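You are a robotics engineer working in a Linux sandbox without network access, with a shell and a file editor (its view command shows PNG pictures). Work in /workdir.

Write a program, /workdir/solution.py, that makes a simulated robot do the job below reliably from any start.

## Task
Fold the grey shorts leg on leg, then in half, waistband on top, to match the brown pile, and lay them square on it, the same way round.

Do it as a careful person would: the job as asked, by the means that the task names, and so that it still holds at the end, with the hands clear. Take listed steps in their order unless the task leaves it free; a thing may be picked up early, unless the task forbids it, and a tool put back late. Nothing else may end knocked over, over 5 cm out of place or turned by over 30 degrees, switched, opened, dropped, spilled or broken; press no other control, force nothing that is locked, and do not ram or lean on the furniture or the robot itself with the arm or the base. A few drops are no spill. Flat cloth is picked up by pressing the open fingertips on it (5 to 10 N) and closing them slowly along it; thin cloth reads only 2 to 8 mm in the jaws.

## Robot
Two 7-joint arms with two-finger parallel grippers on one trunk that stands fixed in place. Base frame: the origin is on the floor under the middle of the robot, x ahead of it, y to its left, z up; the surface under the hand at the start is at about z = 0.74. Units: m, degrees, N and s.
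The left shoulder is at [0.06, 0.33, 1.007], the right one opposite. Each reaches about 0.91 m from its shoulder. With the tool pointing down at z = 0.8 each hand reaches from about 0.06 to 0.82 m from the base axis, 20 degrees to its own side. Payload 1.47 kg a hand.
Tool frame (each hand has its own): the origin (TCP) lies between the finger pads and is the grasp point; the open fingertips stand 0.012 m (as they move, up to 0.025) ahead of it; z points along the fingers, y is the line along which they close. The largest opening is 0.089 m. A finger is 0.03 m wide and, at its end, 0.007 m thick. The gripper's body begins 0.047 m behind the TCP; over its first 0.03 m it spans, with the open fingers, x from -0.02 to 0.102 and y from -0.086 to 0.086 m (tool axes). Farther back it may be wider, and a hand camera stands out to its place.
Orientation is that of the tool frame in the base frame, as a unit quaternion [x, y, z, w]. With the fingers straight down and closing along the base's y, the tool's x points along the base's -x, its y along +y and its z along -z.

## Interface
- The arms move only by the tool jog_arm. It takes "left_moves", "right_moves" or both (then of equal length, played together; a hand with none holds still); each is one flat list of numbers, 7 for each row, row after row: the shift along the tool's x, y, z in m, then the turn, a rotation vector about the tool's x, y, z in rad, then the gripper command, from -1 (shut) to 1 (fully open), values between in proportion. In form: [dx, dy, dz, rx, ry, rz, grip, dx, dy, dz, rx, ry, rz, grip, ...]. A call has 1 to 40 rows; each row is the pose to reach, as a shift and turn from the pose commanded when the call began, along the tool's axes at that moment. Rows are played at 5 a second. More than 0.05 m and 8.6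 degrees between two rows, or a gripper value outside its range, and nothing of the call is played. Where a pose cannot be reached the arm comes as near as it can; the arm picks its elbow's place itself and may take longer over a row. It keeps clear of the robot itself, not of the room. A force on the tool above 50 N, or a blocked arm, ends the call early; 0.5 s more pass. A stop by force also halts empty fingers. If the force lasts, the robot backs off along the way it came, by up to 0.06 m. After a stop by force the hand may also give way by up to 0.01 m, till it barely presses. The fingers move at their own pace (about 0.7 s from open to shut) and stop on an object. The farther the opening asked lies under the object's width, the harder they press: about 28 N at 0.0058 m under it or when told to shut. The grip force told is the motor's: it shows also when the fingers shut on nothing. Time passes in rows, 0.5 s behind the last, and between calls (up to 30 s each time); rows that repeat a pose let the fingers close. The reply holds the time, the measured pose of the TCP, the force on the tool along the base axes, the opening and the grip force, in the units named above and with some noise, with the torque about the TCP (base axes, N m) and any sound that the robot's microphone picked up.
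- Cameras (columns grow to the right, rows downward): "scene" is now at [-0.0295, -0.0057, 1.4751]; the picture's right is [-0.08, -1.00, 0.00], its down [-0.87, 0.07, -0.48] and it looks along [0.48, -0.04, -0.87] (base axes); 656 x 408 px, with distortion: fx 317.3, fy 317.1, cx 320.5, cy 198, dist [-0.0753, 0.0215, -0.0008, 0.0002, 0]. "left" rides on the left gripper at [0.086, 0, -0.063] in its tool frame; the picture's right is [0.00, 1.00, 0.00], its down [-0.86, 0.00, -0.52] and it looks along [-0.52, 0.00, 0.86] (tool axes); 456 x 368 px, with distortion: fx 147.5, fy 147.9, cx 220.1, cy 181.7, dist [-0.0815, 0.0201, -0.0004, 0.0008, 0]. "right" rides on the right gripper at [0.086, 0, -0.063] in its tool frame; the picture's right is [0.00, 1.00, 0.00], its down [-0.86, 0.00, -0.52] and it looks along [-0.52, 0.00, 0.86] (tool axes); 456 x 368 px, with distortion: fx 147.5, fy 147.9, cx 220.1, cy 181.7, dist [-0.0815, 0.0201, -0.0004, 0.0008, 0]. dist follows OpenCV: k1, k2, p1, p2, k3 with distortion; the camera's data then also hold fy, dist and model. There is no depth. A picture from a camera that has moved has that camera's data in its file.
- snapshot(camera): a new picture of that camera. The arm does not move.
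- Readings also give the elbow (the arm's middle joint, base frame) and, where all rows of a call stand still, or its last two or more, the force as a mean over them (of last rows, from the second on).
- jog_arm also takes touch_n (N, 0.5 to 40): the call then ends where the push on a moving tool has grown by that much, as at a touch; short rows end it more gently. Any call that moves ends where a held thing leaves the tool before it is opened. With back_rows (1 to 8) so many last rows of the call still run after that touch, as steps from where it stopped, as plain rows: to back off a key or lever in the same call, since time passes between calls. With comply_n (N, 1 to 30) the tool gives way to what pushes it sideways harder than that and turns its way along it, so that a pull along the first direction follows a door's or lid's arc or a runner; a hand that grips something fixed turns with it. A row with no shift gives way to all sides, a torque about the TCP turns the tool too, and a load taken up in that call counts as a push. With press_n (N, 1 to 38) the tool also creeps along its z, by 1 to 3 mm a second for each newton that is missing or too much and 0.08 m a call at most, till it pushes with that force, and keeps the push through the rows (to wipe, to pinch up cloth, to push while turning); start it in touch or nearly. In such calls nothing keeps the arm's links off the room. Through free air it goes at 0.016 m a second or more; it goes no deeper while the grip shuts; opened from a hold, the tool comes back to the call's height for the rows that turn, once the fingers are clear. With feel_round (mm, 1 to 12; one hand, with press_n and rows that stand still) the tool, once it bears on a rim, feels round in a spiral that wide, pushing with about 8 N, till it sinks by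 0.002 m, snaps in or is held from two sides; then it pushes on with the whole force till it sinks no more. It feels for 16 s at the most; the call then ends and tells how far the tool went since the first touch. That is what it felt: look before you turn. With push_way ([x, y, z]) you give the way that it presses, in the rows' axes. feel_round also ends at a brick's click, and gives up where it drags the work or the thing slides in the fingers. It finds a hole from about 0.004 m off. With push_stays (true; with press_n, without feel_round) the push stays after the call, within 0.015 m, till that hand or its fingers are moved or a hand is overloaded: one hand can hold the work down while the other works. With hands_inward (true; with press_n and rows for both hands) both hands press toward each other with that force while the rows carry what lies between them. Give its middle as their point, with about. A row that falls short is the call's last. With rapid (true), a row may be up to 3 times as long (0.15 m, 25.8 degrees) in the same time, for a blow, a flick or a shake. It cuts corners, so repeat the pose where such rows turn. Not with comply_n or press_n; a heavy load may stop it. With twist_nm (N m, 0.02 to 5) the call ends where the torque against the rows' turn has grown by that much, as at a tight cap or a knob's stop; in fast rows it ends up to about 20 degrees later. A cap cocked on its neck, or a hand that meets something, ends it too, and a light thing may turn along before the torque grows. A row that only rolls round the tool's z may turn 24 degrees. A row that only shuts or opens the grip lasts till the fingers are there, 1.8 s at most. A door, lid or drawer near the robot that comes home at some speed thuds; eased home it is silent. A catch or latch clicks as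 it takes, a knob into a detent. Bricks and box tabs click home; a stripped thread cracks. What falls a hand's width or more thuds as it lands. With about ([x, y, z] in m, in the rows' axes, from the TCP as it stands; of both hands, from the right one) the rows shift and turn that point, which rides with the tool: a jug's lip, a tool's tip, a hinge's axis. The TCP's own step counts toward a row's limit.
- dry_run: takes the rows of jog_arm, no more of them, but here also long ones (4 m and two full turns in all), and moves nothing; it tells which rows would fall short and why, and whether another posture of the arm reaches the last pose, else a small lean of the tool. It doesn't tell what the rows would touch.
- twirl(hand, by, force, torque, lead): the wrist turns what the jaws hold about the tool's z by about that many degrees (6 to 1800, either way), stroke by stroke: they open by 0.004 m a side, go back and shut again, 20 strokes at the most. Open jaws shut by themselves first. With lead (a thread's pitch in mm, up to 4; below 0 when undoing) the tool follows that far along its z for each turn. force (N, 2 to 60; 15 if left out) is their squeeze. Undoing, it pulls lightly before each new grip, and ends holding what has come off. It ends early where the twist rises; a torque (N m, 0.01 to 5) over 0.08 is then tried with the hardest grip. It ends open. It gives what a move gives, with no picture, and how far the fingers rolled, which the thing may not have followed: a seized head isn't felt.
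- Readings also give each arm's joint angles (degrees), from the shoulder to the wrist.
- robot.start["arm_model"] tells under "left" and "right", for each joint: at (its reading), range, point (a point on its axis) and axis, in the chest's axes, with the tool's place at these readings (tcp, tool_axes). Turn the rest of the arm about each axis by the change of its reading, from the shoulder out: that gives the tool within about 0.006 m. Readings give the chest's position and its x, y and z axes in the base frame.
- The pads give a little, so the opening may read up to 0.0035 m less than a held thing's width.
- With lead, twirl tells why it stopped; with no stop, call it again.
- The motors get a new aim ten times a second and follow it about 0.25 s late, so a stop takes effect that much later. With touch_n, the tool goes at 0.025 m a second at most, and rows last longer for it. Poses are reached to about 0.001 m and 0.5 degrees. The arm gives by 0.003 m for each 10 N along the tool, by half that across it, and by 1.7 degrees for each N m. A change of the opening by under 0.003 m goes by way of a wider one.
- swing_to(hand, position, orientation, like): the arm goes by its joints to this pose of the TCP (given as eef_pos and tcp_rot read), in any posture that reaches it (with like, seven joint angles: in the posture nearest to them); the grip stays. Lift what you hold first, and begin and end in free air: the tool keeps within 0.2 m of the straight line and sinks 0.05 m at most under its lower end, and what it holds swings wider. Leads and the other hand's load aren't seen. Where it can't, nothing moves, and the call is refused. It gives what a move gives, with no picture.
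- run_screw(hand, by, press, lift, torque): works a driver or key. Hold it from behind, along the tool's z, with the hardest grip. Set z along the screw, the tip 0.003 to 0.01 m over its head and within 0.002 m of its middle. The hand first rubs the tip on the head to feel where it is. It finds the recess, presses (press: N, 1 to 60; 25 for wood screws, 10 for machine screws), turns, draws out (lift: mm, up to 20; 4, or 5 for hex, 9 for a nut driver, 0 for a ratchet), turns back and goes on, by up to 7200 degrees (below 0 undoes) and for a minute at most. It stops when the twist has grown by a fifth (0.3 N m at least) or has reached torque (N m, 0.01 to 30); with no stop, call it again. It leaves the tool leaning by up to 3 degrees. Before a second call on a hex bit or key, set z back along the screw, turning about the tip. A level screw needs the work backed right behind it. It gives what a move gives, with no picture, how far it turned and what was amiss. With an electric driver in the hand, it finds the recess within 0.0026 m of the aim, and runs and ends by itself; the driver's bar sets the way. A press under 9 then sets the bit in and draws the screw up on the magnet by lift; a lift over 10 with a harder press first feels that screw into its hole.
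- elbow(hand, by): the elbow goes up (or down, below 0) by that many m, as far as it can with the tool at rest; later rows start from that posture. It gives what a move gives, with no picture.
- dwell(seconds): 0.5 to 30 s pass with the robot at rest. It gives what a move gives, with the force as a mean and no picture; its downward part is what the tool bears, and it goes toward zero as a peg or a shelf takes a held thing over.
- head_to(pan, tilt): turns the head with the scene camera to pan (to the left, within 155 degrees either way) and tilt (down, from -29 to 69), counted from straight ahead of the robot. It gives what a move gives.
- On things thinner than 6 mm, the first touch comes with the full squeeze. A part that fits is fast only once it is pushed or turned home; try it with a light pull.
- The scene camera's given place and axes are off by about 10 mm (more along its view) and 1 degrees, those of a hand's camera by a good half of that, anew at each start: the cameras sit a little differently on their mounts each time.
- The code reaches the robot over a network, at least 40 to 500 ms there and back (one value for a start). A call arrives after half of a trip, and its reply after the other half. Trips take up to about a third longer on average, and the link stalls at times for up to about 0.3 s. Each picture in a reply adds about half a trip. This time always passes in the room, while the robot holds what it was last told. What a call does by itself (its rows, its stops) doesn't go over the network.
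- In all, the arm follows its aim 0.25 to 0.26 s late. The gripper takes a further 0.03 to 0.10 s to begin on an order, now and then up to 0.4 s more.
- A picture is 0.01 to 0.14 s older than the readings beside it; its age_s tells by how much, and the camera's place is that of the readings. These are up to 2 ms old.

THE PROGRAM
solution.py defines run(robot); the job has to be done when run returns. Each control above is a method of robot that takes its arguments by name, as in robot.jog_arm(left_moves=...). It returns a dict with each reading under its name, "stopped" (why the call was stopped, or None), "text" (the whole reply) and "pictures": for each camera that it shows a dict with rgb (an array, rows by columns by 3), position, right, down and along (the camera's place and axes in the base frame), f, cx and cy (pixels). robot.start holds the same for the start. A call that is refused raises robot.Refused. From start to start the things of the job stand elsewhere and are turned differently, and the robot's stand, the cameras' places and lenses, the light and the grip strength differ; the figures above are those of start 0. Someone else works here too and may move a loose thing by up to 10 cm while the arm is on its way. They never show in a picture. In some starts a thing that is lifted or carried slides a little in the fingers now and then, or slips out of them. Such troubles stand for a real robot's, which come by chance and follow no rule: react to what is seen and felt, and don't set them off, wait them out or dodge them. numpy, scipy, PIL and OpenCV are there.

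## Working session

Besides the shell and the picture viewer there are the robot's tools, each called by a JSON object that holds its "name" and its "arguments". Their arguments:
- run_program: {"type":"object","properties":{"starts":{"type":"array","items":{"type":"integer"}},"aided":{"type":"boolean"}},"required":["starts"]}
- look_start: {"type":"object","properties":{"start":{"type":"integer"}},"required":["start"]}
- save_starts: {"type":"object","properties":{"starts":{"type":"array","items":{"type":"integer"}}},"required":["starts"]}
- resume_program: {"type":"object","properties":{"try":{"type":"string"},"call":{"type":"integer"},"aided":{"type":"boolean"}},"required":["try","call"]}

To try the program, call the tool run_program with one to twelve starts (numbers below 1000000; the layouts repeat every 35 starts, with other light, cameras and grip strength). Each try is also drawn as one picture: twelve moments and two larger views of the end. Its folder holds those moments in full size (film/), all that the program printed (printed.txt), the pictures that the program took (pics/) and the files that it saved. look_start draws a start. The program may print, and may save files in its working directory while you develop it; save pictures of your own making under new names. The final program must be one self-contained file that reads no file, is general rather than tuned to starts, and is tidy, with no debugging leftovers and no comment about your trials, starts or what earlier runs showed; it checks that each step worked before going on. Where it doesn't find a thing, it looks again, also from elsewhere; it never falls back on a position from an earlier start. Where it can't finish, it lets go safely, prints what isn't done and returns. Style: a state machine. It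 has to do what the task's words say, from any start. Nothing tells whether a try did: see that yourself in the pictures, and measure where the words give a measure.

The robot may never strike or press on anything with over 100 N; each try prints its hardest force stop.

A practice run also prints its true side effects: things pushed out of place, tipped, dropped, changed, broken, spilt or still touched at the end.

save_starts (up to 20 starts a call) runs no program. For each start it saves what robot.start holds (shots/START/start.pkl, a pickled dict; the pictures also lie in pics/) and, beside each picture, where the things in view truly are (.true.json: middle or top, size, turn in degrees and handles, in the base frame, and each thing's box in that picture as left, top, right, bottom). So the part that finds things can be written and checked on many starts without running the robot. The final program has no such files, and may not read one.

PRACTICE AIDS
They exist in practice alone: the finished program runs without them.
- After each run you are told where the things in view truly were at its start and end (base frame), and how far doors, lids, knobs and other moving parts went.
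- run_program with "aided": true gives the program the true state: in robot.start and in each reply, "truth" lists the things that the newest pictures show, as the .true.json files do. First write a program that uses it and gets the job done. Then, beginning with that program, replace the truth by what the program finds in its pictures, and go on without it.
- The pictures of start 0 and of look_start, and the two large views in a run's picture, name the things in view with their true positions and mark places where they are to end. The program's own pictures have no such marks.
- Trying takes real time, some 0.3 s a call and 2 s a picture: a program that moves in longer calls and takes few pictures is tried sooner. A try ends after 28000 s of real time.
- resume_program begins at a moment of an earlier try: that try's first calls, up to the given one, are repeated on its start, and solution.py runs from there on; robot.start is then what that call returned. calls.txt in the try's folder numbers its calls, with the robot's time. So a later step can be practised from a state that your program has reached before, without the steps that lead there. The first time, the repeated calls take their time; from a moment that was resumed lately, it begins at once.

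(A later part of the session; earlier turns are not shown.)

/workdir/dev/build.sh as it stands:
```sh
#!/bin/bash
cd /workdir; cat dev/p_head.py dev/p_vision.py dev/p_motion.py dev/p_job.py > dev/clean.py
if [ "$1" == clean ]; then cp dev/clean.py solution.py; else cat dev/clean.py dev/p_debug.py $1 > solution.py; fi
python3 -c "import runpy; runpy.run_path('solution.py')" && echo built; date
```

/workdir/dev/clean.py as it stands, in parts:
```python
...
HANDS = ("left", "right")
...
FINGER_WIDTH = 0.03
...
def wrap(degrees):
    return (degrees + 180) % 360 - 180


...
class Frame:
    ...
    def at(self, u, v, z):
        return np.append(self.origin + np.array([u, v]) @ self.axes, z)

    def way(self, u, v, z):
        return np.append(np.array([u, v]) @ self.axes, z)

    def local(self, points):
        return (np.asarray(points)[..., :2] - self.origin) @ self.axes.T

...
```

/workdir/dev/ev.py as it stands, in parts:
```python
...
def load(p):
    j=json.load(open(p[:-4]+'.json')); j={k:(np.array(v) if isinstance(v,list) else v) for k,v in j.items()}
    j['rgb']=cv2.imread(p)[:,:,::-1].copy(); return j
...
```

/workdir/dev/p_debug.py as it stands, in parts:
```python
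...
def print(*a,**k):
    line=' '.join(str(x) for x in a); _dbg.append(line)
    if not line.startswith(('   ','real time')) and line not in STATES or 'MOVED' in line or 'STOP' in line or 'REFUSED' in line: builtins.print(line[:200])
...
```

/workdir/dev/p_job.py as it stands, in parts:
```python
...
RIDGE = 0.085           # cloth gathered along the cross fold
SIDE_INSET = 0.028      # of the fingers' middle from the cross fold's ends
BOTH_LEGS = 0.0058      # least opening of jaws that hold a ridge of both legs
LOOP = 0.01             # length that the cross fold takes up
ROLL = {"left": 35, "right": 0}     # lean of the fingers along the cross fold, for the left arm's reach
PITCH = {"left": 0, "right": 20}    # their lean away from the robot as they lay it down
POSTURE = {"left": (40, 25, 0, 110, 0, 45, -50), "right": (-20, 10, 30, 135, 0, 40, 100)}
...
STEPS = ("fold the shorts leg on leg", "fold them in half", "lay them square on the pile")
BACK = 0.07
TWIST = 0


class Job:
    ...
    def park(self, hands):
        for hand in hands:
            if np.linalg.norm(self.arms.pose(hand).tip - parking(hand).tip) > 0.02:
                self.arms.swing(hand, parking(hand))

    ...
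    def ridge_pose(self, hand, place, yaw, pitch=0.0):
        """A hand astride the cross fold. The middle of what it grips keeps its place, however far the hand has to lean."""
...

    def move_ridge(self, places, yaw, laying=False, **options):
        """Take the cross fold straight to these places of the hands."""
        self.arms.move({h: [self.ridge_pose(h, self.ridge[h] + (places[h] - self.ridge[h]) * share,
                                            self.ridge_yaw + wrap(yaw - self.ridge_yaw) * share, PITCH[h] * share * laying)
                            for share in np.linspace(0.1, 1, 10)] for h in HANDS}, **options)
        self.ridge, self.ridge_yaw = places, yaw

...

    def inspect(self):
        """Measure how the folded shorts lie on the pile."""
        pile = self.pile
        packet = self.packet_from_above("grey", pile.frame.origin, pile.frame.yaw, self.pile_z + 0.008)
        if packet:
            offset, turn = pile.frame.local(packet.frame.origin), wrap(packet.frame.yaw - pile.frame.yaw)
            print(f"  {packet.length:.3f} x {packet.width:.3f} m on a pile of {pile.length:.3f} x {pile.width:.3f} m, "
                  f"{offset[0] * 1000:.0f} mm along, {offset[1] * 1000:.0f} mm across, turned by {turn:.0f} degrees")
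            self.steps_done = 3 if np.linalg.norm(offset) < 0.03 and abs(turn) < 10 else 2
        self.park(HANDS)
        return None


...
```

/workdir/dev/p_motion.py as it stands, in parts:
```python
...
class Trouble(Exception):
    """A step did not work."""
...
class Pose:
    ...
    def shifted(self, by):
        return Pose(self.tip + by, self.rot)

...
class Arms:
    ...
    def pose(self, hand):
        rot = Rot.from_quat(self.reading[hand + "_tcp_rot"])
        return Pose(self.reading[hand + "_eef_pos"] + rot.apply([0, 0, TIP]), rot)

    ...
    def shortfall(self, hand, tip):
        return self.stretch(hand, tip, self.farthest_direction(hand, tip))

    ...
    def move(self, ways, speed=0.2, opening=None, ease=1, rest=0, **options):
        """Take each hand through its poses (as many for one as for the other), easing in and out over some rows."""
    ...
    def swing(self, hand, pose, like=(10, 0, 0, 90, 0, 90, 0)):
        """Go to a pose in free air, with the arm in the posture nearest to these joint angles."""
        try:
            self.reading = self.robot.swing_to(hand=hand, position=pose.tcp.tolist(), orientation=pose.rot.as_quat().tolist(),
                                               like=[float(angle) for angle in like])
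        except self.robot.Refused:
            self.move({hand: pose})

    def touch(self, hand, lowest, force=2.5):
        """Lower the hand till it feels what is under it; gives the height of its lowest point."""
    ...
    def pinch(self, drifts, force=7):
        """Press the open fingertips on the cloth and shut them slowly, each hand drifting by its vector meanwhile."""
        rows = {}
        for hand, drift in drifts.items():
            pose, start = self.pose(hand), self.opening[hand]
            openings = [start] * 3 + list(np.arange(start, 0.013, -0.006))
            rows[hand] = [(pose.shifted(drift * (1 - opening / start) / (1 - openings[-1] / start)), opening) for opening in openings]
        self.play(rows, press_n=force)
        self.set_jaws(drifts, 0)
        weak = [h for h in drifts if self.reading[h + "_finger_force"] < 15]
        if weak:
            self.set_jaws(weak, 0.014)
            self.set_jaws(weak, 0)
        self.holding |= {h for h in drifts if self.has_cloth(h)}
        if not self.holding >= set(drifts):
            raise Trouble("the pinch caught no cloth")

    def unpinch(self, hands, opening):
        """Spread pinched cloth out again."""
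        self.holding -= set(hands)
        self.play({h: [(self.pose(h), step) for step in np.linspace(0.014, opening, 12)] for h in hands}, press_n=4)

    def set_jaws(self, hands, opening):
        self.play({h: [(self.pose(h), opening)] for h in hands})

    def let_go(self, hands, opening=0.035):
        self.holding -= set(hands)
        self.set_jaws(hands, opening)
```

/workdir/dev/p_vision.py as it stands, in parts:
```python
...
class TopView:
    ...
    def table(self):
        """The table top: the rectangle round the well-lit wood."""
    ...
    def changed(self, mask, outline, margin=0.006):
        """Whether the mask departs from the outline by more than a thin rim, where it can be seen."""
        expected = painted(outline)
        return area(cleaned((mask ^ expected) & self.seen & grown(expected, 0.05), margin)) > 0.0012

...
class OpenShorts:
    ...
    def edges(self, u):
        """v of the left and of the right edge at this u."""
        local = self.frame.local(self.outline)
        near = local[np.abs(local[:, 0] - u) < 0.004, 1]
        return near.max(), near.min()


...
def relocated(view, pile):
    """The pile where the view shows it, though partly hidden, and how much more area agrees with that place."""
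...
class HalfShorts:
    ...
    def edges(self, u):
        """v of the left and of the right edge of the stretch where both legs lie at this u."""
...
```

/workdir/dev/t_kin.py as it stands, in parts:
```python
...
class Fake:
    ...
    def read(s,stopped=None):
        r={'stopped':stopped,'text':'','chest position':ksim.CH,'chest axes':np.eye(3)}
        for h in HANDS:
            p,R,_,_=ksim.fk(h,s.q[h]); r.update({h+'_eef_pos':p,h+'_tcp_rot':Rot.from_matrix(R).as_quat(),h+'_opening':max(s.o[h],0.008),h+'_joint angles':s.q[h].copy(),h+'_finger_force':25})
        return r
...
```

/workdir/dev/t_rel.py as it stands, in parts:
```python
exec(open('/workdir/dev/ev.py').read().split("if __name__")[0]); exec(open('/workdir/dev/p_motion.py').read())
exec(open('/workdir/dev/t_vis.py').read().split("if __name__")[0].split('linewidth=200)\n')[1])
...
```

View /workdir/out/s.png

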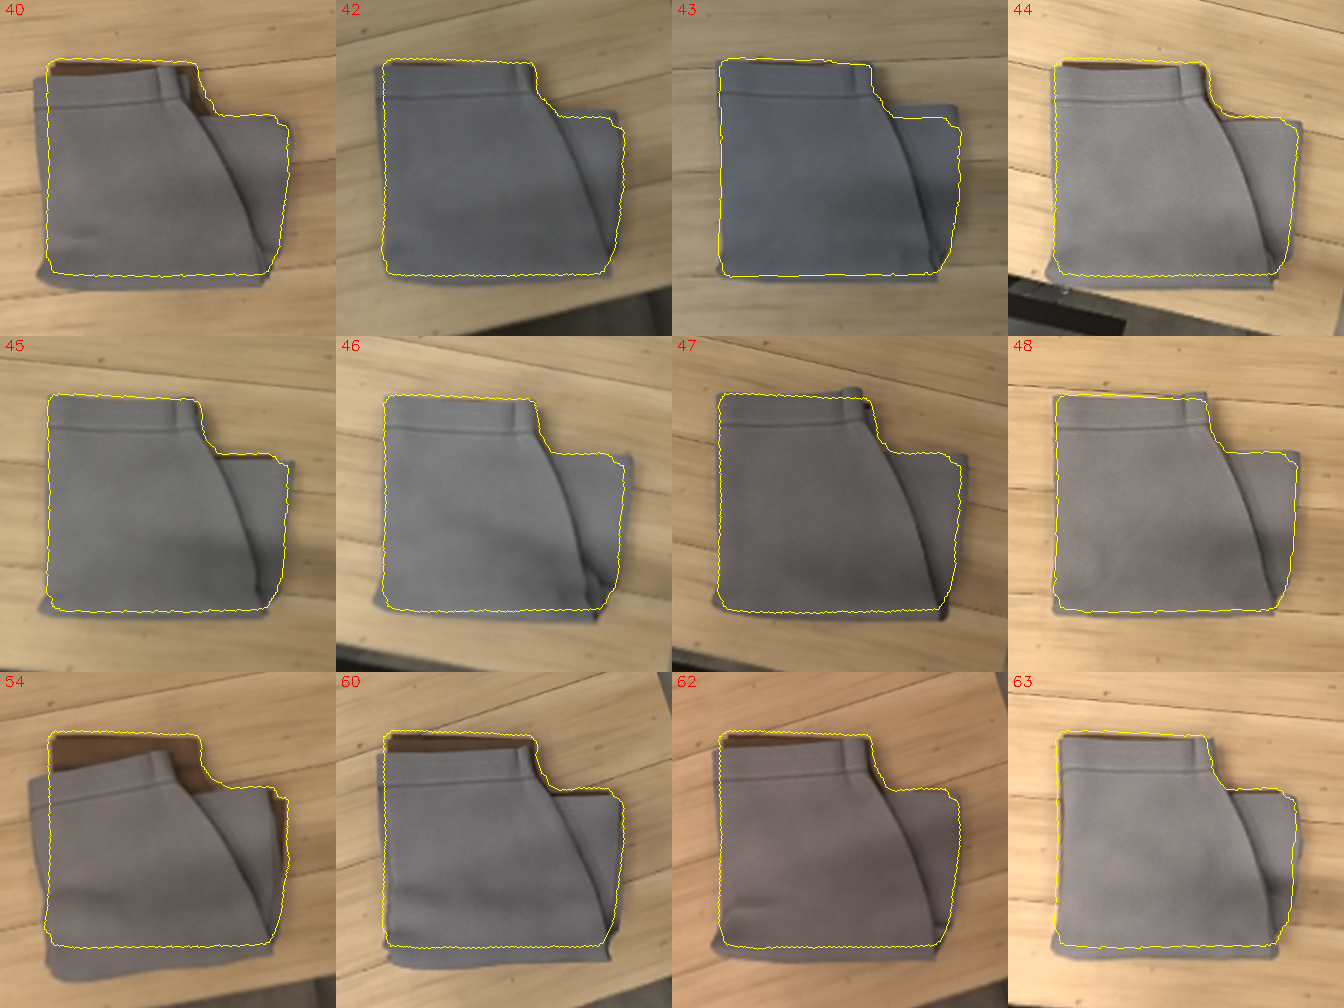

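```bash
cd /workdir; python3 - <<'EOF'
p='/workdir/dev/p_motion.py'; s=open(p).read()
old=s[s.index('        weak = [h for h in drifts'):s.index('        self.holding |= {h for h in drifts')]
new='''        for hand in drifts:
            self.tighten(hand)
'''
s=s.replace(old,new)
s=s.replace('''    def unpinch(self''','''    def tighten(self, hand):
        """Cloth yields after the jaws have stopped on it, so squeeze again from where they stand."""
        for _ in range(3):
            if self.reading[hand + "_finger_force"] < 17:
                self.set_jaws([hand], max(self.reading[hand + "_opening"], 0.0035))
                self.set_jaws([hand], 0)

    def unpinch(self''')
open(p,'w').write(s)
p='/workdir/dev/p_job.py'; s=open(p).read()
s=s.replace('''BACK = 0.07
TWIST = 0
''','''INSET_MAX = 0.09
BOTH = 0
THROW = {"left": 0, "right": 0}
''')
a=s.index('    def move_ridge('); b=s.index('    def inspect(')
s=s[:a]+'''    def move_ridge(self, places, yaw, pitch=None, **options):
        """Take the cross fold straight to these places of the hands."""
        pitch = pitch or self.pitch
        self.arms.move({h: [self.ridge_pose(h, self.ridge[h] + (places[h] - self.ridge[h]) * share,
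                                            self.ridge_yaw + wrap(yaw - self.ridge_yaw) * share, self.pitch[h] + (pitch[h] - self.pitch[h]) * share)
                            for share in np.linspace(0.1, 1, 10)] for h in HANDS}, **options)
        self.ridge, self.ridge_yaw, self.pitch = places, yaw, pitch

    def touchdown(self, v, back=0.0):
        """Where a point of the cross fold is as the hanging waistband meets the pile's far edge."""
        return self.pile.frame.at(self.top_length / 2 - 0.01 - back, v, self.pile_z + self.top_length + LOOP - RIDGE / 2 + 0.01)

    def left_reaches(self, v, back=0.0):
        return self.arms.shortfall("left", self.touchdown(v - 0.008, back)) <= 0

    def take_middle(self):
        """Pinch the line for the cross fold near its ends; the left hand goes farther in if the pile is far from it."""
        arms, half, frame = self.arms, self.half, self.half.frame
        self.top_length = (half.length / 2 + self.pile.length) / 2
        u = -self.top_length - LOOP
        across = frame.local(half.outline)[:, 1]
        middle = (across.max() + across.min()) / 2
        left, right = half.edges(u)
        inset = next((i for i in np.arange(0, INSET_MAX, 0.002) if self.left_reaches(left - SIDE_INSET - i - middle)), INSET_MAX)
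        print("  inset", inset)
        places = {"left": frame.at(u, left - SIDE_INSET - inset, self.table.z), "right": frame.at(u, right + SIDE_INSET, self.table.z)}
        for hand in ("right", "left"):
            arms.swing(hand, self.ridge_pose(hand, places[hand] + [0, 0, 0.16], frame.yaw), POSTURE[hand])
        arms.move({h: self.ridge_pose(h, places[h] + [0, 0, 0.03 + FINGER_WIDTH / 2 * np.sin(np.radians(ROLL[h]))], frame.yaw)
                   for h in HANDS}, opening=RIDGE)
        view = self.view("scene")
        if view.changed(view.grey, half.outline):
            raise Trouble("the shorts have been moved")
        for hand in HANDS:
            arms.touch(hand, self.table.z - 0.02)
        arms.pinch({h: np.zeros(3) for h in HANDS})
        if any(arms.reading[h + "_opening"] < BOTH_LEGS for h in HANDS):
            arms.unpinch(HANDS, RIDGE)
            raise Trouble("the pinch caught the top leg only")
        self.ridge, self.ridge_yaw = {h: arms.pose(h).tip for h in HANDS}, frame.yaw
        self.pitch = {h: 0 for h in HANDS}
        self.grips = {h: frame.local(self.ridge[h])[1] - middle for h in HANDS}
        return self.lift

    def drape(self):
        """The hands' places as the waistband touches down at the pile's far edge, and as the fold is laid at its near edge."""
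        frame, grips = self.pile.frame, self.grips
        span = grips["left"] - grips["right"]
        for step in np.arange(0, 0.2, 0.002):
            back, aside = min(step, 0.07), max(step - 0.07, 0)
            if self.left_reaches(grips["left"] + aside, back):
                break
        first = {"left": self.touchdown(grips["left"] + aside, back),
                 "right": self.touchdown(grips["left"] + aside - np.sqrt(span ** 2 - (back * (1 - BOTH)) ** 2), back * BOTH)}
        last = {h: frame.at(RIDGE / 2 - self.top_length / 2, grips[h], self.pile_z + 0.022) for h in HANDS}
        self.back = back, aside
        return first, last

    def lift(self):
        """Raise the fold line, so that waist and legs hang together."""
        z = self.touchdown(0)[2] + 0.04
        self.move_ridge({h: np.append(self.ridge[h][:2], z) for h in HANDS}, self.ridge_yaw, speed=0.12, ease=2)
        self.steps_done = 2
        self.view("scene")
        return self.carry

    def carry(self):
        """Bring the hanging shorts over the pile's far edge, and follow the pile if it has been moved."""
        for _ in range(4):
            first, _ = self.drape()
            self.move_ridge({h: first[h] + [0, 0, 0.04] for h in HANDS}, self.pile.frame.yaw, THROW, speed=0.15, ease=4, rest=3)
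            self.view("scene")
            pile, gain = relocated(self.view("right", self.pile_z - 0.004), self.pile)
            print("  relocated", self.pile.frame.local(pile.frame.origin), pile.frame.yaw - self.pile.frame.yaw, round(gain, 4), "back", np.round(self.back, 3))
            if gain < 0.003:
                return self.lay
            print("  the pile has been moved")
            self.pile = pile
        raise Trouble("the pile does not stay in one place")

    def lay(self):
        """Set the waistband down, draw the fold down to the pile's near edge, let go and stroke the fold over."""
        arms, frame = self.arms, self.pile.frame
        first, last = self.drape()
        self.move_ridge(first, frame.yaw, speed=0.1)
        if THROW["left"]:
            self.move_ridge({h: first[h] + 0.6 * (last[h] - first[h]) for h in HANDS}, frame.yaw, speed=0.1)
        self.move_ridge(last, frame.yaw, PITCH, speed=0.1, ease=2)
        self.view("scene")
        arms.let_go(HANDS, 0.03)
        arms.move({h: [arms.pose(h).shifted(frame.way(-0.035, 0, up)) for up in (0.004, 0.04)] for h in HANDS}, speed=0.06)
        arms.move({"left": arms.pose("left").shifted([0.04, 0.06, 0.1]), "right": arms.pose("right").shifted([0.06, 0, 0.1])})
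        self.park(["left"])
        return self.inspect

'''+s[b:]
open(p,'w').write(s)
EOF
grep -n "getcwd\|cwd" runs/013_start54/*.txt | head -2; ls runs/013_start54
```

```text
calls.txt
debug.txt
film
film.png
log.pkl
pics
printed.txt
solution.py
```

{"name": "save_starts", "arguments": {"starts": [89,124,159,194,229,264,299,334,95,130,165,200]}}

```text
shots/89: start.pkl, pics/000_scene.true.json, pics/000_right.true.json, pics/000_left.true.json
shots/124: start.pkl, pics/000_scene.true.json, pics/000_right.true.json, pics/000_left.true.json
shots/159: start.pkl, pics/000_scene.true.json, pics/000_right.true.json, pics/000_left.true.json
shots/194: start.pkl, pics/000_scene.true.json, pics/000_right.true.json, pics/000_left.true.json
shots/229: start.pkl, pics/000_scene.true.json, pics/000_right.true.json, pics/000_left.true.json
shots/264: start.pkl, pics/000_scene.true.json, pics/000_right.true.json, pics/000_left.true.json
shots/299: start.pkl, pics/000_scene.true.json, pics/000_right.true.json, pics/000_left.true.json
shots/334: start.pkl, pics/000_scene.true.json, pics/000_right.true.json, pics/000_left.true.json
shots/95: start.pkl, pics/000_scene.true.json, pics/000_right.true.json, pics/000_left.true.json
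shots/130: start.pkl, pics/000_scene.true.json, pics/000_right.true.json, pics/000_left.true.json
shots/165: start.pkl, pics/000_scene.true.json, pics/000_right.true.json, pics/000_left.true.json
shots/200: start.pkl, pics/000_scene.true.json, pics/000_right.true.json, pics/000_left.true.json
```

```bash
cd /workdir; cat > dev/var.py <<'EOF'
"""var.py: variants chosen by the start's cameras (development only). Reads /tmp/variants.py: V={start:'code'}"""
import pickle,subprocess
exec(open('/tmp/variants.py').read()); T={}
for k,code in V.items():
    p=pickle.load(open(f'/workdir/shots/{k}/start.pkl','rb'))['pictures']; T[(round(float(p['scene']['f']),1),round(float(p['left']['f']),1),round(float(p['left']['cx']),1))]=code
assert len(T)==len(V)
open('/workdir/dev/_extra.py','w').write(f'''
_run=run
def run(robot):
    p=robot.start['pictures']; code={T!r}[(round(float(p['scene']['f']),1),round(float(p['left']['f']),1),round(float(p['left']['cx']),1))]
    print('variant',code); exec(code,globals()); _run(robot)
''')
subprocess.run(['/workdir/dev/build.sh','dev/_extra.py'])
EOF
cat > /tmp/variants.py <<'EOF'
def v(i,b=0,l=0,r=0): return f"INSET_MAX={i};BOTH={b};THROW=dict(left={l},right={r})"
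V={89:v(0.1),124:v(0.06),159:v(0.04,0,45,0),194:v(0,1,45,45),229:v(0.04,1,35,35),264:v(0.06,1,20,20),299:v(0.08),334:v(0,0,55,0),
   95:v(0.1),130:v(0,1,30,30),165:v(0.025),200:v(0.1)}
EOF
python3 dev/var.py
```

```text
built
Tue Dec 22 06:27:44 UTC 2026
```

{"name": "run_program", "arguments": {"starts": [89,124,159,194,229,264,299,334,95,130,165,200], "aided": true}}

```text
start 89: the program ran to its end; ended at 116 s after 52 calls; force stops 0; side effects: none; picture: runs/015_start89/film.png
truly, at the start (base frame, m): grey work shorts middle [0.503, -0.08, 0.743], its own corners (two of the hem, then the upper outer ends) [[0.244, 0.22, 0.746], [0.288, -0.413, 0.746], [0.758, -0.261, 0.747], [0.73, 0.131, 0.751]], the middle of its top edge [0.744, -0.063, 0.742], 100% lying open; folded brown shorts middle [0.444, -0.607, 0.764], turned -99.0 degrees; folded brown shorts middle [0.45, -0.602, 0.748], turned -102.0 degrees
truly, at the end (base frame, m): grey work shorts middle [0.507, -0.278, 0.747], its own corners (two of the hem, then the upper outer ends) [[0.325, -0.445, 0.745], [0.301, -0.442, 0.742], [0.747, -0.247, 0.743], [0.747, -0.308, 0.758]], the middle of its top edge [0.719, -0.143, 0.761], 48% lying open; blue wash basket middle [0.76, 0.43, 0.78], turned -90.0 degrees
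variant INSET_MAX=0.1;BOTH=0;THROW=dict(left=0,right=0)
  no shorts are to be seen that lie open or leg on leg
Not done: fold the shorts leg on leg; fold them in half; lay them square on the pile

start 124: the program ran to its end; ended at 279 s after 138 calls; force stops 0; side effects: none; picture: runs/015_start124/film.png
truly, at the start (base frame, m): grey work shorts middle [0.503, -0.08, 0.743], its own corners (two of the hem, then the upper outer ends) [[0.244, 0.22, 0.746], [0.288, -0.413, 0.746], [0.758, -0.261, 0.747], [0.73, 0.131, 0.751]], the middle of its top edge [0.744, -0.063, 0.742], 100% lying open; folded brown shorts middle [0.444, -0.607, 0.764], turned -99.0 degrees; folded brown shorts middle [0.451, -0.602, 0.748], turned -102.0 degrees
truly, at the end (base frame, m): grey work shorts middle [0.512, -0.22, 0.746], its own corners (two of the hem, then the upper outer ends) [[0.293, -0.406, 0.749], [0.289, -0.414, 0.742], [0.758, -0.257, 0.743], [0.746, -0.253, 0.763]], the middle of its top edge [0.743, -0.072, 0.758], 51% lying open; folded brown shorts middle [0.444, -0.607, 0.764], turned -99.0 degrees; folded brown shorts middle [0.451, -0.602, 0.748], turned -102.0 degrees
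variant INSET_MAX=0.06;BOTH=0;THROW=dict(left=0,right=0)
  inset 0.06
  trouble: the shorts have been moved
  inset 0.06
  trouble: the shorts have been moved
  inset 0.06
  trouble: the shorts have been moved
  inset 0.06
  trouble: the shorts have been moved
  inset 0.06
  trouble: the shorts have been moved
Not done: fold them in half; lay them square on the pile

start 159: the program ran to its end; ended at 174 s after 80 calls; force stops 0; side effects: none; picture: runs/015_start159/film.png
truly, at the start (base frame, m): grey work shorts middle [0.503, -0.08, 0.743], its own corners (two of the hem, then the upper outer ends) [[0.244, 0.22, 0.746], [0.288, -0.413, 0.746], [0.758, -0.261, 0.747], [0.73, 0.131, 0.751]], the middle of its top edge [0.744, -0.063, 0.742], 100% lying open; folded brown shorts middle [0.444, -0.607, 0.764], turned -99.0 degrees; folded brown shorts middle [0.45, -0.602, 0.748], turned -102.0 degrees
truly, at the end (base frame, m): grey work shorts middle [0.415, -0.558, 0.783], its own corners (two of the hem, then the upper outer ends) [[0.468, -0.704, 0.773], [0.499, -0.725, 0.789], [0.556, -0.595, 0.774], [0.565, -0.599, 0.791]], the middle of its top edge [0.549, -0.425, 0.75], 28% lying open; blue wash basket middle [0.76, 0.43, 0.78], turned -90.0 degrees
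variant INSET_MAX=0.04;BOTH=0;THROW=dict(left=45,right=0)
  inset 0.04
  relocated [ 0.    -0.001] 0.0 0.0004 back [0.07  0.068]
  0.272 x 0.299 m on a pile of 0.273 x 0.302 m, -20 mm along, 21 mm across, turned by 7 degrees
Done.

start 194: the program ran to its end; ended at 178 s after 82 calls; force stops 0; side effects: none; picture: runs/015_start194/film.png
truly, at the start (base frame, m): grey work shorts middle [0.503, -0.08, 0.743], its own corners (two of the hem, then the upper outer ends) [[0.244, 0.22, 0.746], [0.288, -0.413, 0.746], [0.758, -0.261, 0.747], [0.73, 0.131, 0.751]], the middle of its top edge [0.744, -0.063, 0.742], 100% lying open; folded brown shorts middle [0.444, -0.607, 0.764], turned -99.0 degrees; folded brown shorts middle [0.451, -0.602, 0.748], turned -102.0 degrees
truly, at the end (base frame, m): grey work shorts middle [0.4, -0.563, 0.789], its own corners (two of the hem, then the upper outer ends) [[0.424, -0.739, 0.775], [0.431, -0.748, 0.782], [0.509, -0.621, 0.773], [0.527, -0.614, 0.794]], the middle of its top edge [0.549, -0.44, 0.766], 25% lying open; blue wash basket middle [0.76, 0.43, 0.78], turned -90.0 degrees
variant INSET_MAX=0;BOTH=1;THROW=dict(left=45,right=45)
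  inset 0
  relocated [ 0.001 -0.001] 3.0 0.0004 back [0.07  0.024]
  0.236 x 0.330 m on a pile of 0.273 x 0.303 m, -30 mm along, 19 mm across, turned by 3 degrees
Not done: lay them square on the pile

start 229: the program ran to its end; ended at 252 s after 138 calls; force stops 0; side effects: none; picture: runs/015_start229/film.png
truly, at the start (base frame, m): grey work shorts middle [0.503, -0.08, 0.743], its own corners (two of the hem, then the upper outer ends) [[0.244, 0.22, 0.746], [0.288, -0.413, 0.746], [0.758, -0.261, 0.747], [0.73, 0.131, 0.751]], the middle of its top edge [0.744, -0.063, 0.742], 100% lying open; folded brown shorts middle [0.444, -0.607, 0.764], turned -99.0 degrees
truly, at the end (base frame, m): grey work shorts middle [0.513, -0.219, 0.746], its own corners (two of the hem, then the upper outer ends) [[0.292, -0.404, 0.747], [0.291, -0.414, 0.742], [0.759, -0.257, 0.744], [0.745, -0.252, 0.761]], the middle of its top edge [0.744, -0.07, 0.757], 51% lying open; folded brown shorts middle [0.444, -0.607, 0.764], turned -99.0 degrees; folded brown shorts middle [0.451, -0.602, 0.748], turned -102.0 degrees
variant INSET_MAX=0.04;BOTH=1;THROW=dict(left=35,right=35)
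  inset 0.04
  trouble: the shorts have been moved
  inset 0.04
  trouble: the shorts have been moved
  inset 0.04
  trouble: the shorts have been moved
  inset 0.04
  trouble: the shorts have been moved
  inset 0.04
  trouble: the shorts have been moved
Not done: fold them in half; lay them square on the pile

start 264: the program ran to its end; ended at 159 s after 78 calls; force stops 0; side effects: none; picture: runs/015_start264/film.png
truly, at the start (base frame, m): grey work shorts middle [0.503, -0.08, 0.743], its own corners (two of the hem, then the upper outer ends) [[0.244, 0.22, 0.746], [0.288, -0.413, 0.746], [0.758, -0.261, 0.747], [0.73, 0.131, 0.751]], the middle of its top edge [0.744, -0.063, 0.742], 100% lying open
truly, at the end (base frame, m): grey work shorts middle [0.429, -0.557, 0.79], its own corners (two of the hem, then the upper outer ends) [[0.419, -0.666, 0.774], [0.436, -0.691, 0.774], [0.493, -0.584, 0.773], [0.54, -0.588, 0.773]], the middle of its top edge [0.561, -0.435, 0.758], 24% lying open
variant INSET_MAX=0.06;BOTH=1;THROW=dict(left=20,right=20)
  inset 0.06
  relocated [-0.002 -0.003] 0.0 0.0009 back [0.07  0.086]
  0.255 x 0.296 m on a pile of 0.274 x 0.303 m, -12 mm along, 29 mm across, turned by 2 degrees
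Not done: lay them square on the pile

start 299: the program ran to its end; ended at 285 s after 140 calls; force stops 0; side effects: none; picture: runs/015_start299/film.png
truly, at the start (base frame, m): grey work shorts middle [0.503, -0.08, 0.743], its own corners (two of the hem, then the upper outer ends) [[0.244, 0.22, 0.746], [0.288, -0.413, 0.746], [0.758, -0.261, 0.747], [0.73, 0.131, 0.751]], the middle of its top edge [0.744, -0.063, 0.742], 100% lying open
truly, at the end (base frame, m): grey work shorts middle [0.514, -0.216, 0.746], its own corners (two of the hem, then the upper outer ends) [[0.294, -0.394, 0.76], [0.291, -0.414, 0.742], [0.76, -0.257, 0.744], [0.746, -0.248, 0.765]], the middle of its top edge [0.744, -0.067, 0.752], 51% lying open; folded brown shorts middle [0.444, -0.607, 0.764], turned -99.0 degrees; folded brown shorts middle [0.451, -0.602, 0.748], turned -102.0 degrees
variant INSET_MAX=0.08;BOTH=0;THROW=dict(left=0,right=0)
  inset 0.08
  trouble: the shorts have been moved
  inset 0.08
  trouble: the shorts have been moved
  inset 0.08
  trouble: the shorts have been moved
  inset 0.08
  trouble: the shorts have been moved
  inset 0.08
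  trouble: the shorts have been moved
Not done: fold them in half; lay them square on the pile

start 334: the program ran to its end; ended at 170 s after 82 calls; force stops 0; side effects: none; picture: runs/015_start334/film.png
truly, at the start (base frame, m): grey work shorts middle [0.503, -0.08, 0.743], its own corners (two of the hem, then the upper outer ends) [[0.244, 0.22, 0.746], [0.288, -0.413, 0.746], [0.758, -0.261, 0.747], [0.73, 0.131, 0.751]], the middle of its top edge [0.744, -0.063, 0.742], 100% lying open
truly, at the end (base frame, m): grey work shorts middle [0.414, -0.564, 0.783], its own corners (two of the hem, then the upper outer ends) [[0.458, -0.725, 0.773], [0.491, -0.744, 0.775], [0.562, -0.619, 0.774], [0.564, -0.611, 0.795]], the middle of its top edge [0.564, -0.437, 0.752], 30% lying open
variant INSET_MAX=0;BOTH=0;THROW=dict(left=55,right=0)
  inset 0
  relocated [ 0.001 -0.004] 0.0 0.0008 back [0.07 0.02]
  0.277 x 0.310 m on a pile of 0.273 x 0.301 m, -21 mm along, 14 mm across, turned by 6 degrees
Done.

start 95: the program ran to its end; ended at 210 s after 98 calls; force stops 0; side effects: none; picture: runs/015_start95/film.png
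truly, at the start (base frame, m): grey work shorts middle [0.503, 0.02, 0.743], its own corners (two of the hem, then the upper outer ends) [[0.244, 0.32, 0.746], [0.288, -0.313, 0.746], [0.758, -0.161, 0.747], [0.73, 0.231, 0.751]], the middle of its top edge [0.744, 0.037, 0.742], 100% lying open; folded brown shorts middle [0.472, -0.528, 0.764], turned -107.0 degrees; folded brown shorts middle [0.479, -0.524, 0.748], turned -110.0 degrees; blue wash basket middle [0.76, 0.53, 0.78], turned -90.0 degrees
truly, at the end (base frame, m): grey work shorts middle [0.467, -0.495, 0.79], its own corners (two of the hem, then the upper outer ends) [[0.492, -0.617, 0.773], [0.511, -0.614, 0.794], [0.524, -0.543, 0.775], [0.578, -0.542, 0.788]], the middle of its top edge [0.627, -0.408, 0.79], 24% lying open; folded brown shorts middle [0.472, -0.528, 0.764], turned -107.0 degrees; folded brown shorts middle [0.479, -0.524, 0.748], turned -110.0 degrees
variant INSET_MAX=0.1;BOTH=0;THROW=dict(left=0,right=0)
  trouble: the shorts have been moved
  inset 0.1
  relocated [ 0.004 -0.001] 0.0 0.0003 back [0.07  0.082]
  0.253 x 0.315 m on a pile of 0.274 x 0.304 m, -16 mm along, 18 mm across, turned by -4 degrees
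Done.

start 130: the program ran to its end; ended at 181 s after 82 calls; force stops 0; side effects: none; picture: runs/015_start130/film.png
truly, at the start (base frame, m): grey work shorts middle [0.503, 0.02, 0.743], its own corners (two of the hem, then the upper outer ends) [[0.244, 0.32, 0.746], [0.288, -0.313, 0.746], [0.758, -0.161, 0.747], [0.73, 0.231, 0.751]], the middle of its top edge [0.744, 0.037, 0.742], 100% lying open; folded brown shorts middle [0.472, -0.528, 0.764], turned -107.0 degrees; folded brown shorts middle [0.479, -0.524, 0.748], turned -110.0 degrees
truly, at the end (base frame, m): grey work shorts middle [0.438, -0.488, 0.786], its own corners (two of the hem, then the upper outer ends) [[0.425, -0.653, 0.773], [0.458, -0.678, 0.777], [0.551, -0.584, 0.774], [0.573, -0.573, 0.793]], the middle of its top edge [0.617, -0.403, 0.776], 29% lying open; folded brown shorts middle [0.472, -0.528, 0.764], turned -107.0 degrees; folded brown shorts middle [0.479, -0.524, 0.748], turned -110.0 degrees
variant INSET_MAX=0;BOTH=1;THROW=dict(left=30,right=30)
  inset 0
  relocated [-0.004 -0.007] 0.0 0.0014 back [0.046 0.   ]
  0.276 x 0.313 m on a pile of 0.274 x 0.304 m, -25 mm along, 5 mm across, turned by 0 degrees
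Done.

start 165: the program ran to its end; ended at 180 s after 83 calls; force stops 0; side effects: none; picture: runs/015_start165/film.png
truly, at the start (base frame, m): grey work shorts middle [0.503, 0.02, 0.743], its own corners (two of the hem, then the upper outer ends) [[0.244, 0.32, 0.746], [0.288, -0.313, 0.746], [0.758, -0.161, 0.747], [0.73, 0.231, 0.751]], the middle of its top edge [0.744, 0.037, 0.742], 100% lying open; blue wash basket middle [0.76, 0.53, 0.78], turned -90.0 degrees
truly, at the end (base frame, m): grey work shorts middle [0.44, -0.496, 0.785], its own corners (two of the hem, then the upper outer ends) [[0.449, -0.683, 0.774], [0.468, -0.696, 0.775], [0.567, -0.578, 0.774], [0.577, -0.568, 0.797]], the middle of its top edge [0.609, -0.396, 0.778], 29% lying open; folded brown shorts middle [0.472, -0.528, 0.764], turned -107.0 degrees; folded brown shorts middle [0.479, -0.524, 0.748], turned -110.0 degrees
variant INSET_MAX=0.025;BOTH=0;THROW=dict(left=0,right=0)
  inset 0.025
  relocated [-0.001 -0.005] 0.0 0.0007 back [0.068 0.   ]
  0.271 x 0.320 m on a pile of 0.273 x 0.302 m, -25 mm along, -1 mm across, turned by 2 degrees
Done.

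start 200: the program ran to its end; ended at 158 s after 79 calls; force stops 0; side effects: none; picture: runs/015_start200/film.png
truly, at the start (base frame, m): grey work shorts middle [0.503, 0.02, 0.743], its own corners (two of the hem, then the upper outer ends) [[0.244, 0.32, 0.746], [0.288, -0.313, 0.746], [0.758, -0.161, 0.747], [0.73, 0.231, 0.751]], the middle of its top edge [0.744, 0.037, 0.742], 100% lying open
truly, at the end (base frame, m): grey work shorts middle [0.462, -0.482, 0.789], its own corners (two of the hem, then the upper outer ends) [[0.487, -0.612, 0.774], [0.503, -0.624, 0.789], [0.543, -0.545, 0.774], [0.588, -0.54, 0.774]], the middle of its top edge [0.614, -0.383, 0.762], 25% lying open; folded brown shorts middle [0.472, -0.528, 0.764], turned -107.0 degrees; folded brown shorts middle [0.479, -0.524, 0.748], turned -110.0 degrees
variant INSET_MAX=0.1;BOTH=0;THROW=dict(left=0,right=0)
  inset 0.1
  relocated [ 0.005 -0.006] -1.5 0.001 back [0.07  0.074]
  0.300 x 0.278 m on a pile of 0.273 x 0.303 m, -19 mm along, 33 mm across, turned by 22 degrees
Not done: lay them square on the pile
```

```bash
cd /workdir; grep -v "^   \[.*swing\|snapshot" runs/015_start89/debug.txt | cut -c1-215 | sed -n 2,48p; echo; grep -B22 -A3 "have been moved" runs/015_start95/debug.txt | cut -c1-215 | grep -v snapshot
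```

```text
prepare
       THING folded brown shorts [0.444, -0.607, 0.764] -99.0
       THING folded brown shorts [0.45, -0.602, 0.748] -102.0
       THING blue wash basket [0.76, 0.43, 0.78] -90.0
   [3] head_to t=9.6 L [0.52  0.27  1.105] o=89.0/0 F=[ 0.  0. -0.] | R [ 0.52  -0.271  1.105] o=88.9/0 F=[-1.  1.  1.] 
       truth [0.503, -0.08, 0.743] own [[0.244, 0.22, 0.746], [0.288, -0.413, 0.746], [0.758, -0.261, 0.747], [0.73, 0.131, 0.751]] neck [0.744, -0.063, 0.742] top 0.758 open 1.0
       truth [0.503, -0.08, 0.743] own [[0.244, 0.22, 0.746], [0.288, -0.413, 0.746], [0.758, -0.261, 0.747], [0.73, 0.131, 0.751]] neck [0.744, -0.063, 0.742] top 0.758 open 1.0
survey
   [8] head_to t=13.0 L [0.52  0.27  1.105] o=89.0/0 F=[ 0.  0. -0.] | R [ 0.52  -0.271  1.105] o=88.9/0 F=[ 0.  1. -0.] 
       truth [0.503, -0.08, 0.743] own [[0.244, 0.22, 0.746], [0.288, -0.413, 0.746], [0.758, -0.261, 0.747], [0.73, 0.131, 0.751]] neck [0.744, -0.063, 0.742] top 0.758 open 1.0
    open Frame(origin=array([ 0.272, -0.096]), yaw=3.831207807591568) {'left': array([0.25 , 0.215]), 'right': array([ 0.294, -0.408])} {'left': array([0.739, 0.126]), 'right': array([ 0.76 , -0.255])} 0.74
take_hem
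   [10] jog_arm t=17.3 L [0.381 0.66  1.075] o=89.0/0 F=[-1.  1. -0.] | R [ 0.332 -0.097  0.966] o=88.9/0 F=[-0. -0. -0.] 
   [11] jog_arm t=20.2 R [0.27  0.207 0.869] o=50.1/0 F=[ 1.  0. -1.] 
   [12] jog_arm t=21.6 R [0.275 0.206 0.793] o=50.1/0 F=[ 0. -1. -0.] 
   [14] jog_arm t=25.8 R [0.274 0.204 0.765] o=50.1/0 F=[ 0. -1.  2.] touch
   [15] jog_arm t=28.5 R [0.276 0.184 0.768] o=13.5/0 F=[0. 2. 6.] 
   [16] jog_arm t=34.2 R [0.278 0.184 0.769] o=6.9/15 F=[1. 1. 7.] 
   [17] jog_arm t=36.9 R [0.28  0.183 0.771] o=7.0/2 F=[-0.  1.  1.] 
   [18] jog_arm t=37.9 R [0.28  0.183 0.771] o=4.3/28 F=[ 0. -1.  2.] 
   [19] jog_arm t=40.0 R [0.277 0.163 0.786] o=3.9/28 F=[ 2. -0. -1.] 
take_waist
   [20] jog_arm t=43.8 L [0.637 0.328 1.057] o=89.0/0 F=[-0.  0. -0.] 
   [21] jog_arm t=46.3 L [0.719 0.117 0.865] o=49.8/0 F=[-1. -1.  0.] 
   [22] jog_arm t=47.8 L [0.716 0.116 0.796] o=49.8/0 F=[ 0. -0.  0.] 
   [24] jog_arm t=52.3 L [0.716 0.116 0.766] o=49.8/0 F=[ 0. -0.  2.] touch
   [25] jog_arm t=54.9 L [0.718 0.094 0.767] o=14.6/1 F=[-1.  2.  8.] 
   [26] jog_arm t=60.6 L [0.718 0.094 0.768] o=6.4/5 F=[-3.  2.  9.] 
   [27] jog_arm t=62.8 L [0.718 0.094 0.769] o=7.1/3 F=[-1. -1.  2.] 
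   [28] jog_arm t=64.1 L [0.717 0.094 0.769] o=4.5/27 F=[-0.  1.  2.] 
fold_legs
   [29] jog_arm t=70.1 L [ 0.717 -0.203  0.781] o=4.5/27 F=[-1. -0.  3.] | R [ 0.315 -0.358  0.788] o=3.9/28 F=[ 0.  0. -0.] 
   [30] jog_arm t=71.4 L [ 0.718 -0.202  0.778] o=35.3/0 F=[-1. -1.  3.] | R [ 0.316 -0.358  0.788] o=35.1/0 F=[ 0.  0. -0.] 
   [31] jog_arm t=73.2 L [ 0.72  -0.202  0.868] o=35.3/0 F=[-1.  0.  1.] | R [ 0.317 -0.401  0.879] o=35.1/0 F=[-0. -1.  0.] 
   [32] jog_arm t=77.1 L [0.522 0.269 1.105] o=35.3/0 F=[-1. -1.  0.] 
smooth
   [33] jog_arm t=79.6 R [ 0.525 -0.244  0.779] o=0.1/22 F=[-0.  1.  0.] 
   [34] jog_arm t=82.5 R [ 0.522 -0.359  0.821] o=0.1/22 F=[-0. -0. -0.] 
   [35] jog_arm t=84.3 R [ 0.402 -0.281  0.78 ] o=0.1/22 F=[-0.  0. -1.] 
   [36] jog_arm t=87.2 R [ 0.405 -0.394  0.824] o=0.1/22 F=[-0.  0. -0.] 
   [37] jog_arm t=90.0 R [ 0.63  -0.2    0.777] o=0.1/22 F=[ 0. -0.  0.] 
   [38] jog_arm t=92.9 R [ 0.643 -0.312  0.823] o=0.1/22 F=[ 0. -1. -0.] 
   [39] jog_arm t=95.8 R [ 0.301 -0.297  0.78 ] o=0.1/22 F=[-0. -0. -1.] 
   [40] jog_arm t=98.7 R [ 0.315 -0.409  0.821] o=0.1/22 F=[1. 1. 0.] 
   [41] jog_arm t=102.4 R [ 0.73  -0.148  0.78 ] o=0.1/22 F=[-2.  0.  0.] 
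   [42] jog_arm t=105.2 R [ 0.736 -0.264  0.821] o=0.1/22 F=[ 0.  0. -1.] 
   [43] jog_arm t=106.7 R [ 0.706 -0.264  0.902] o=0.1/21 F=[ 0. -0. -1.] 

survey
   [8] head_to t=12.2 L [0.52  0.27  1.105] o=89.0/0 F=[ 0. -0.  0.] | R [ 0.52  -0.27   1.105] o=89.1/0 F=[0. 1. 1.] 
       truth [0.503, 0.02, 0.743] own [[0.244, 0.32, 0.746], [0.288, -0.313, 0.746], [0.758, -0.161, 0.747], [0.73, 0.231, 0.751]] neck [0.744, 0.037, 0.742] top 0.758 open 1.0
    open Frame(origin=array([0.274, 0.003]), yaw=3.604695379941063) {'left': array([0.253, 0.316]), 'right': array([ 0.294, -0.31 ])} {'left': array([0.741, 0.226]), 'right': array([ 0.762, -0.157])} 0.74
take_hem
   [10] jog_arm t=15.5 L [0.378 0.658 1.073] o=89.0/0 F=[-1. -1.  1.] | R [0.333 0.003 0.965] o=89.1/0 F=[ 0. -0.  0.] 
   [11] jog_arm t=18.4 R [0.274 0.305 0.87 ] o=50.1/0 F=[-0.  0. -0.] 
   [12] jog_arm t=19.9 R [0.276 0.304 0.794] o=50.1/0 F=[ 0. -0.  0.] 
   [14] jog_arm t=24.1 R [0.276 0.305 0.765] o=50.1/0 F=[-0. -0.  1.] touch
   [15] jog_arm t=26.8 R [0.278 0.285 0.767] o=13.1/1 F=[-0.  1.  6.] 
   [16] jog_arm t=32.4 R [0.279 0.285 0.767] o=7.0/8 F=[0. 2. 6.] 
   [17] jog_arm t=34.5 R [0.279 0.285 0.769] o=7.5/2 F=[ 0. -1.  0.] 
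   [18] jog_arm t=35.6 R [0.28  0.285 0.769] o=3.9/23 F=[ 2. -1.  2.] 
   [19] jog_arm t=37.6 R [0.279 0.263 0.787] o=3.6/22 F=[1. 0. 0.] 
take_waist
       THING blue wash basket [0.76, 0.53, 0.78] -90.0
   [20] jog_arm t=41.0 L [0.641 0.427 1.056] o=89.0/0 F=[-0.  0.  0.] 
   [21] jog_arm t=44.2 L [0.719 0.216 0.869] o=49.9/0 F=[ 0. -0.  1.] 
   [22] jog_arm t=45.8 L [0.721 0.218 0.796] o=49.9/0 F=[ 0. -0.  1.] 
  trouble: the shorts have been moved
   [24] jog_arm t=47.2 R [0.279 0.263 0.785] o=3.6/22 F=[ 1. -0.  1.] 
   [25] jog_arm t=48.3 R [0.279 0.263 0.784] o=34.7/0 F=[-0. -0. -0.] 
   [26] jog_arm t=50.1 L [0.721 0.218 0.885] o=34.8/0 F=[-1.  0.  0.] | R [0.279 0.263 0.874] o=34.7/0 F=[0. 1. 1.] 
```

View /workdir/runs/015_start89/film.png

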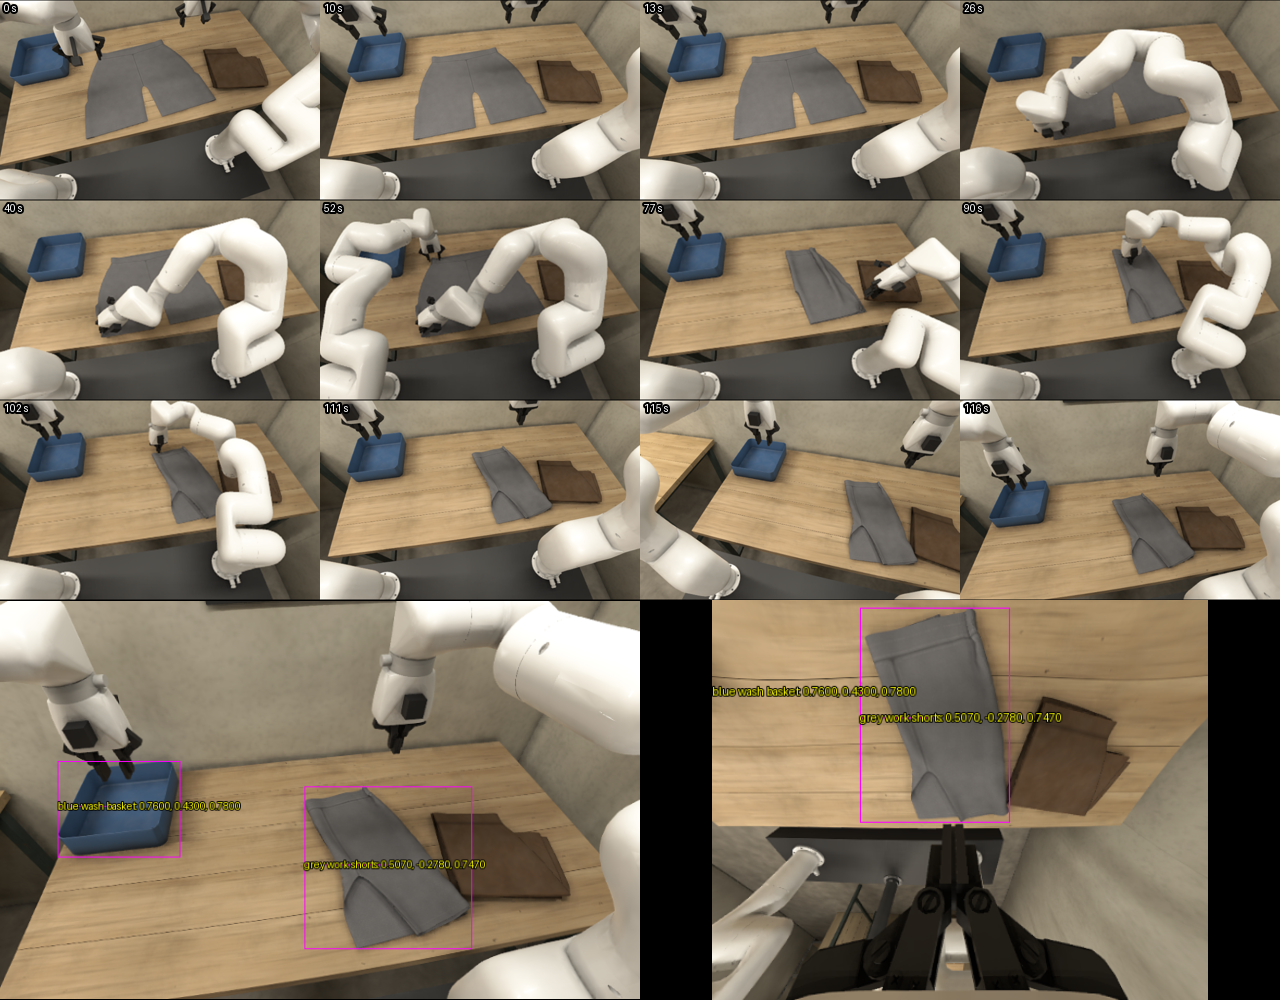

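```bash
cd /workdir; ls runs/015_start89/film runs/015_start95/pics | head -50 | tr '\n' ' '; python3 - <<'EOF'
import cv2,glob,numpy as np
f=sorted(glob.glob('/workdir/runs/015_start89/film/*.png'))
ims=[cv2.imread(x) for x in f[6:10]]; print(ims[0].shape)
H,W=ims[0].shape[:2]
ims=[cv2.resize(i[int(.15*H):int(.7*H),int(.38*W):int(.8*W)],None,fx=2.3*656/W,fy=2.3*656/W,interpolation=cv2.INTER_CUBIC) for i in ims]
cv2.imwrite('/workdir/out/s.png',np.vstack([np.hstack(ims[:2]),np.hstack(ims[2:])]))
EOF
```

```text
runs/015_start89/film: 00_0s.png 01_10s.png 02_13s.png 03_26s.png 04_40s.png 05_52s.png 06_77s.png 07_90s.png 08_102s.png 09_111s.png 10_115s.png 11_116s.png  runs/015_start95/pics: 000_left.json 000_left.png 000_right.json 000_right.png 000_scene.json 000_scene.png 005_scene.json 005_scene.png 006_left.json 006_left.png 007_right.json 007_right.png 008_scene.json 008_scene.png 010_scene.json 010_scene.png 015_right.json 015_right.png 029_left.json 029_left.png 038_scene.json 038_scene.png 043_right.json 043_right.png 054_left.json 054_left.png 082_scene.json 082_scene.png 084_scene.json 084_scene.png 087_right.json 087_right.png 094_right.json 094_right.png 099_scene.json (400, 640, 3)
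```

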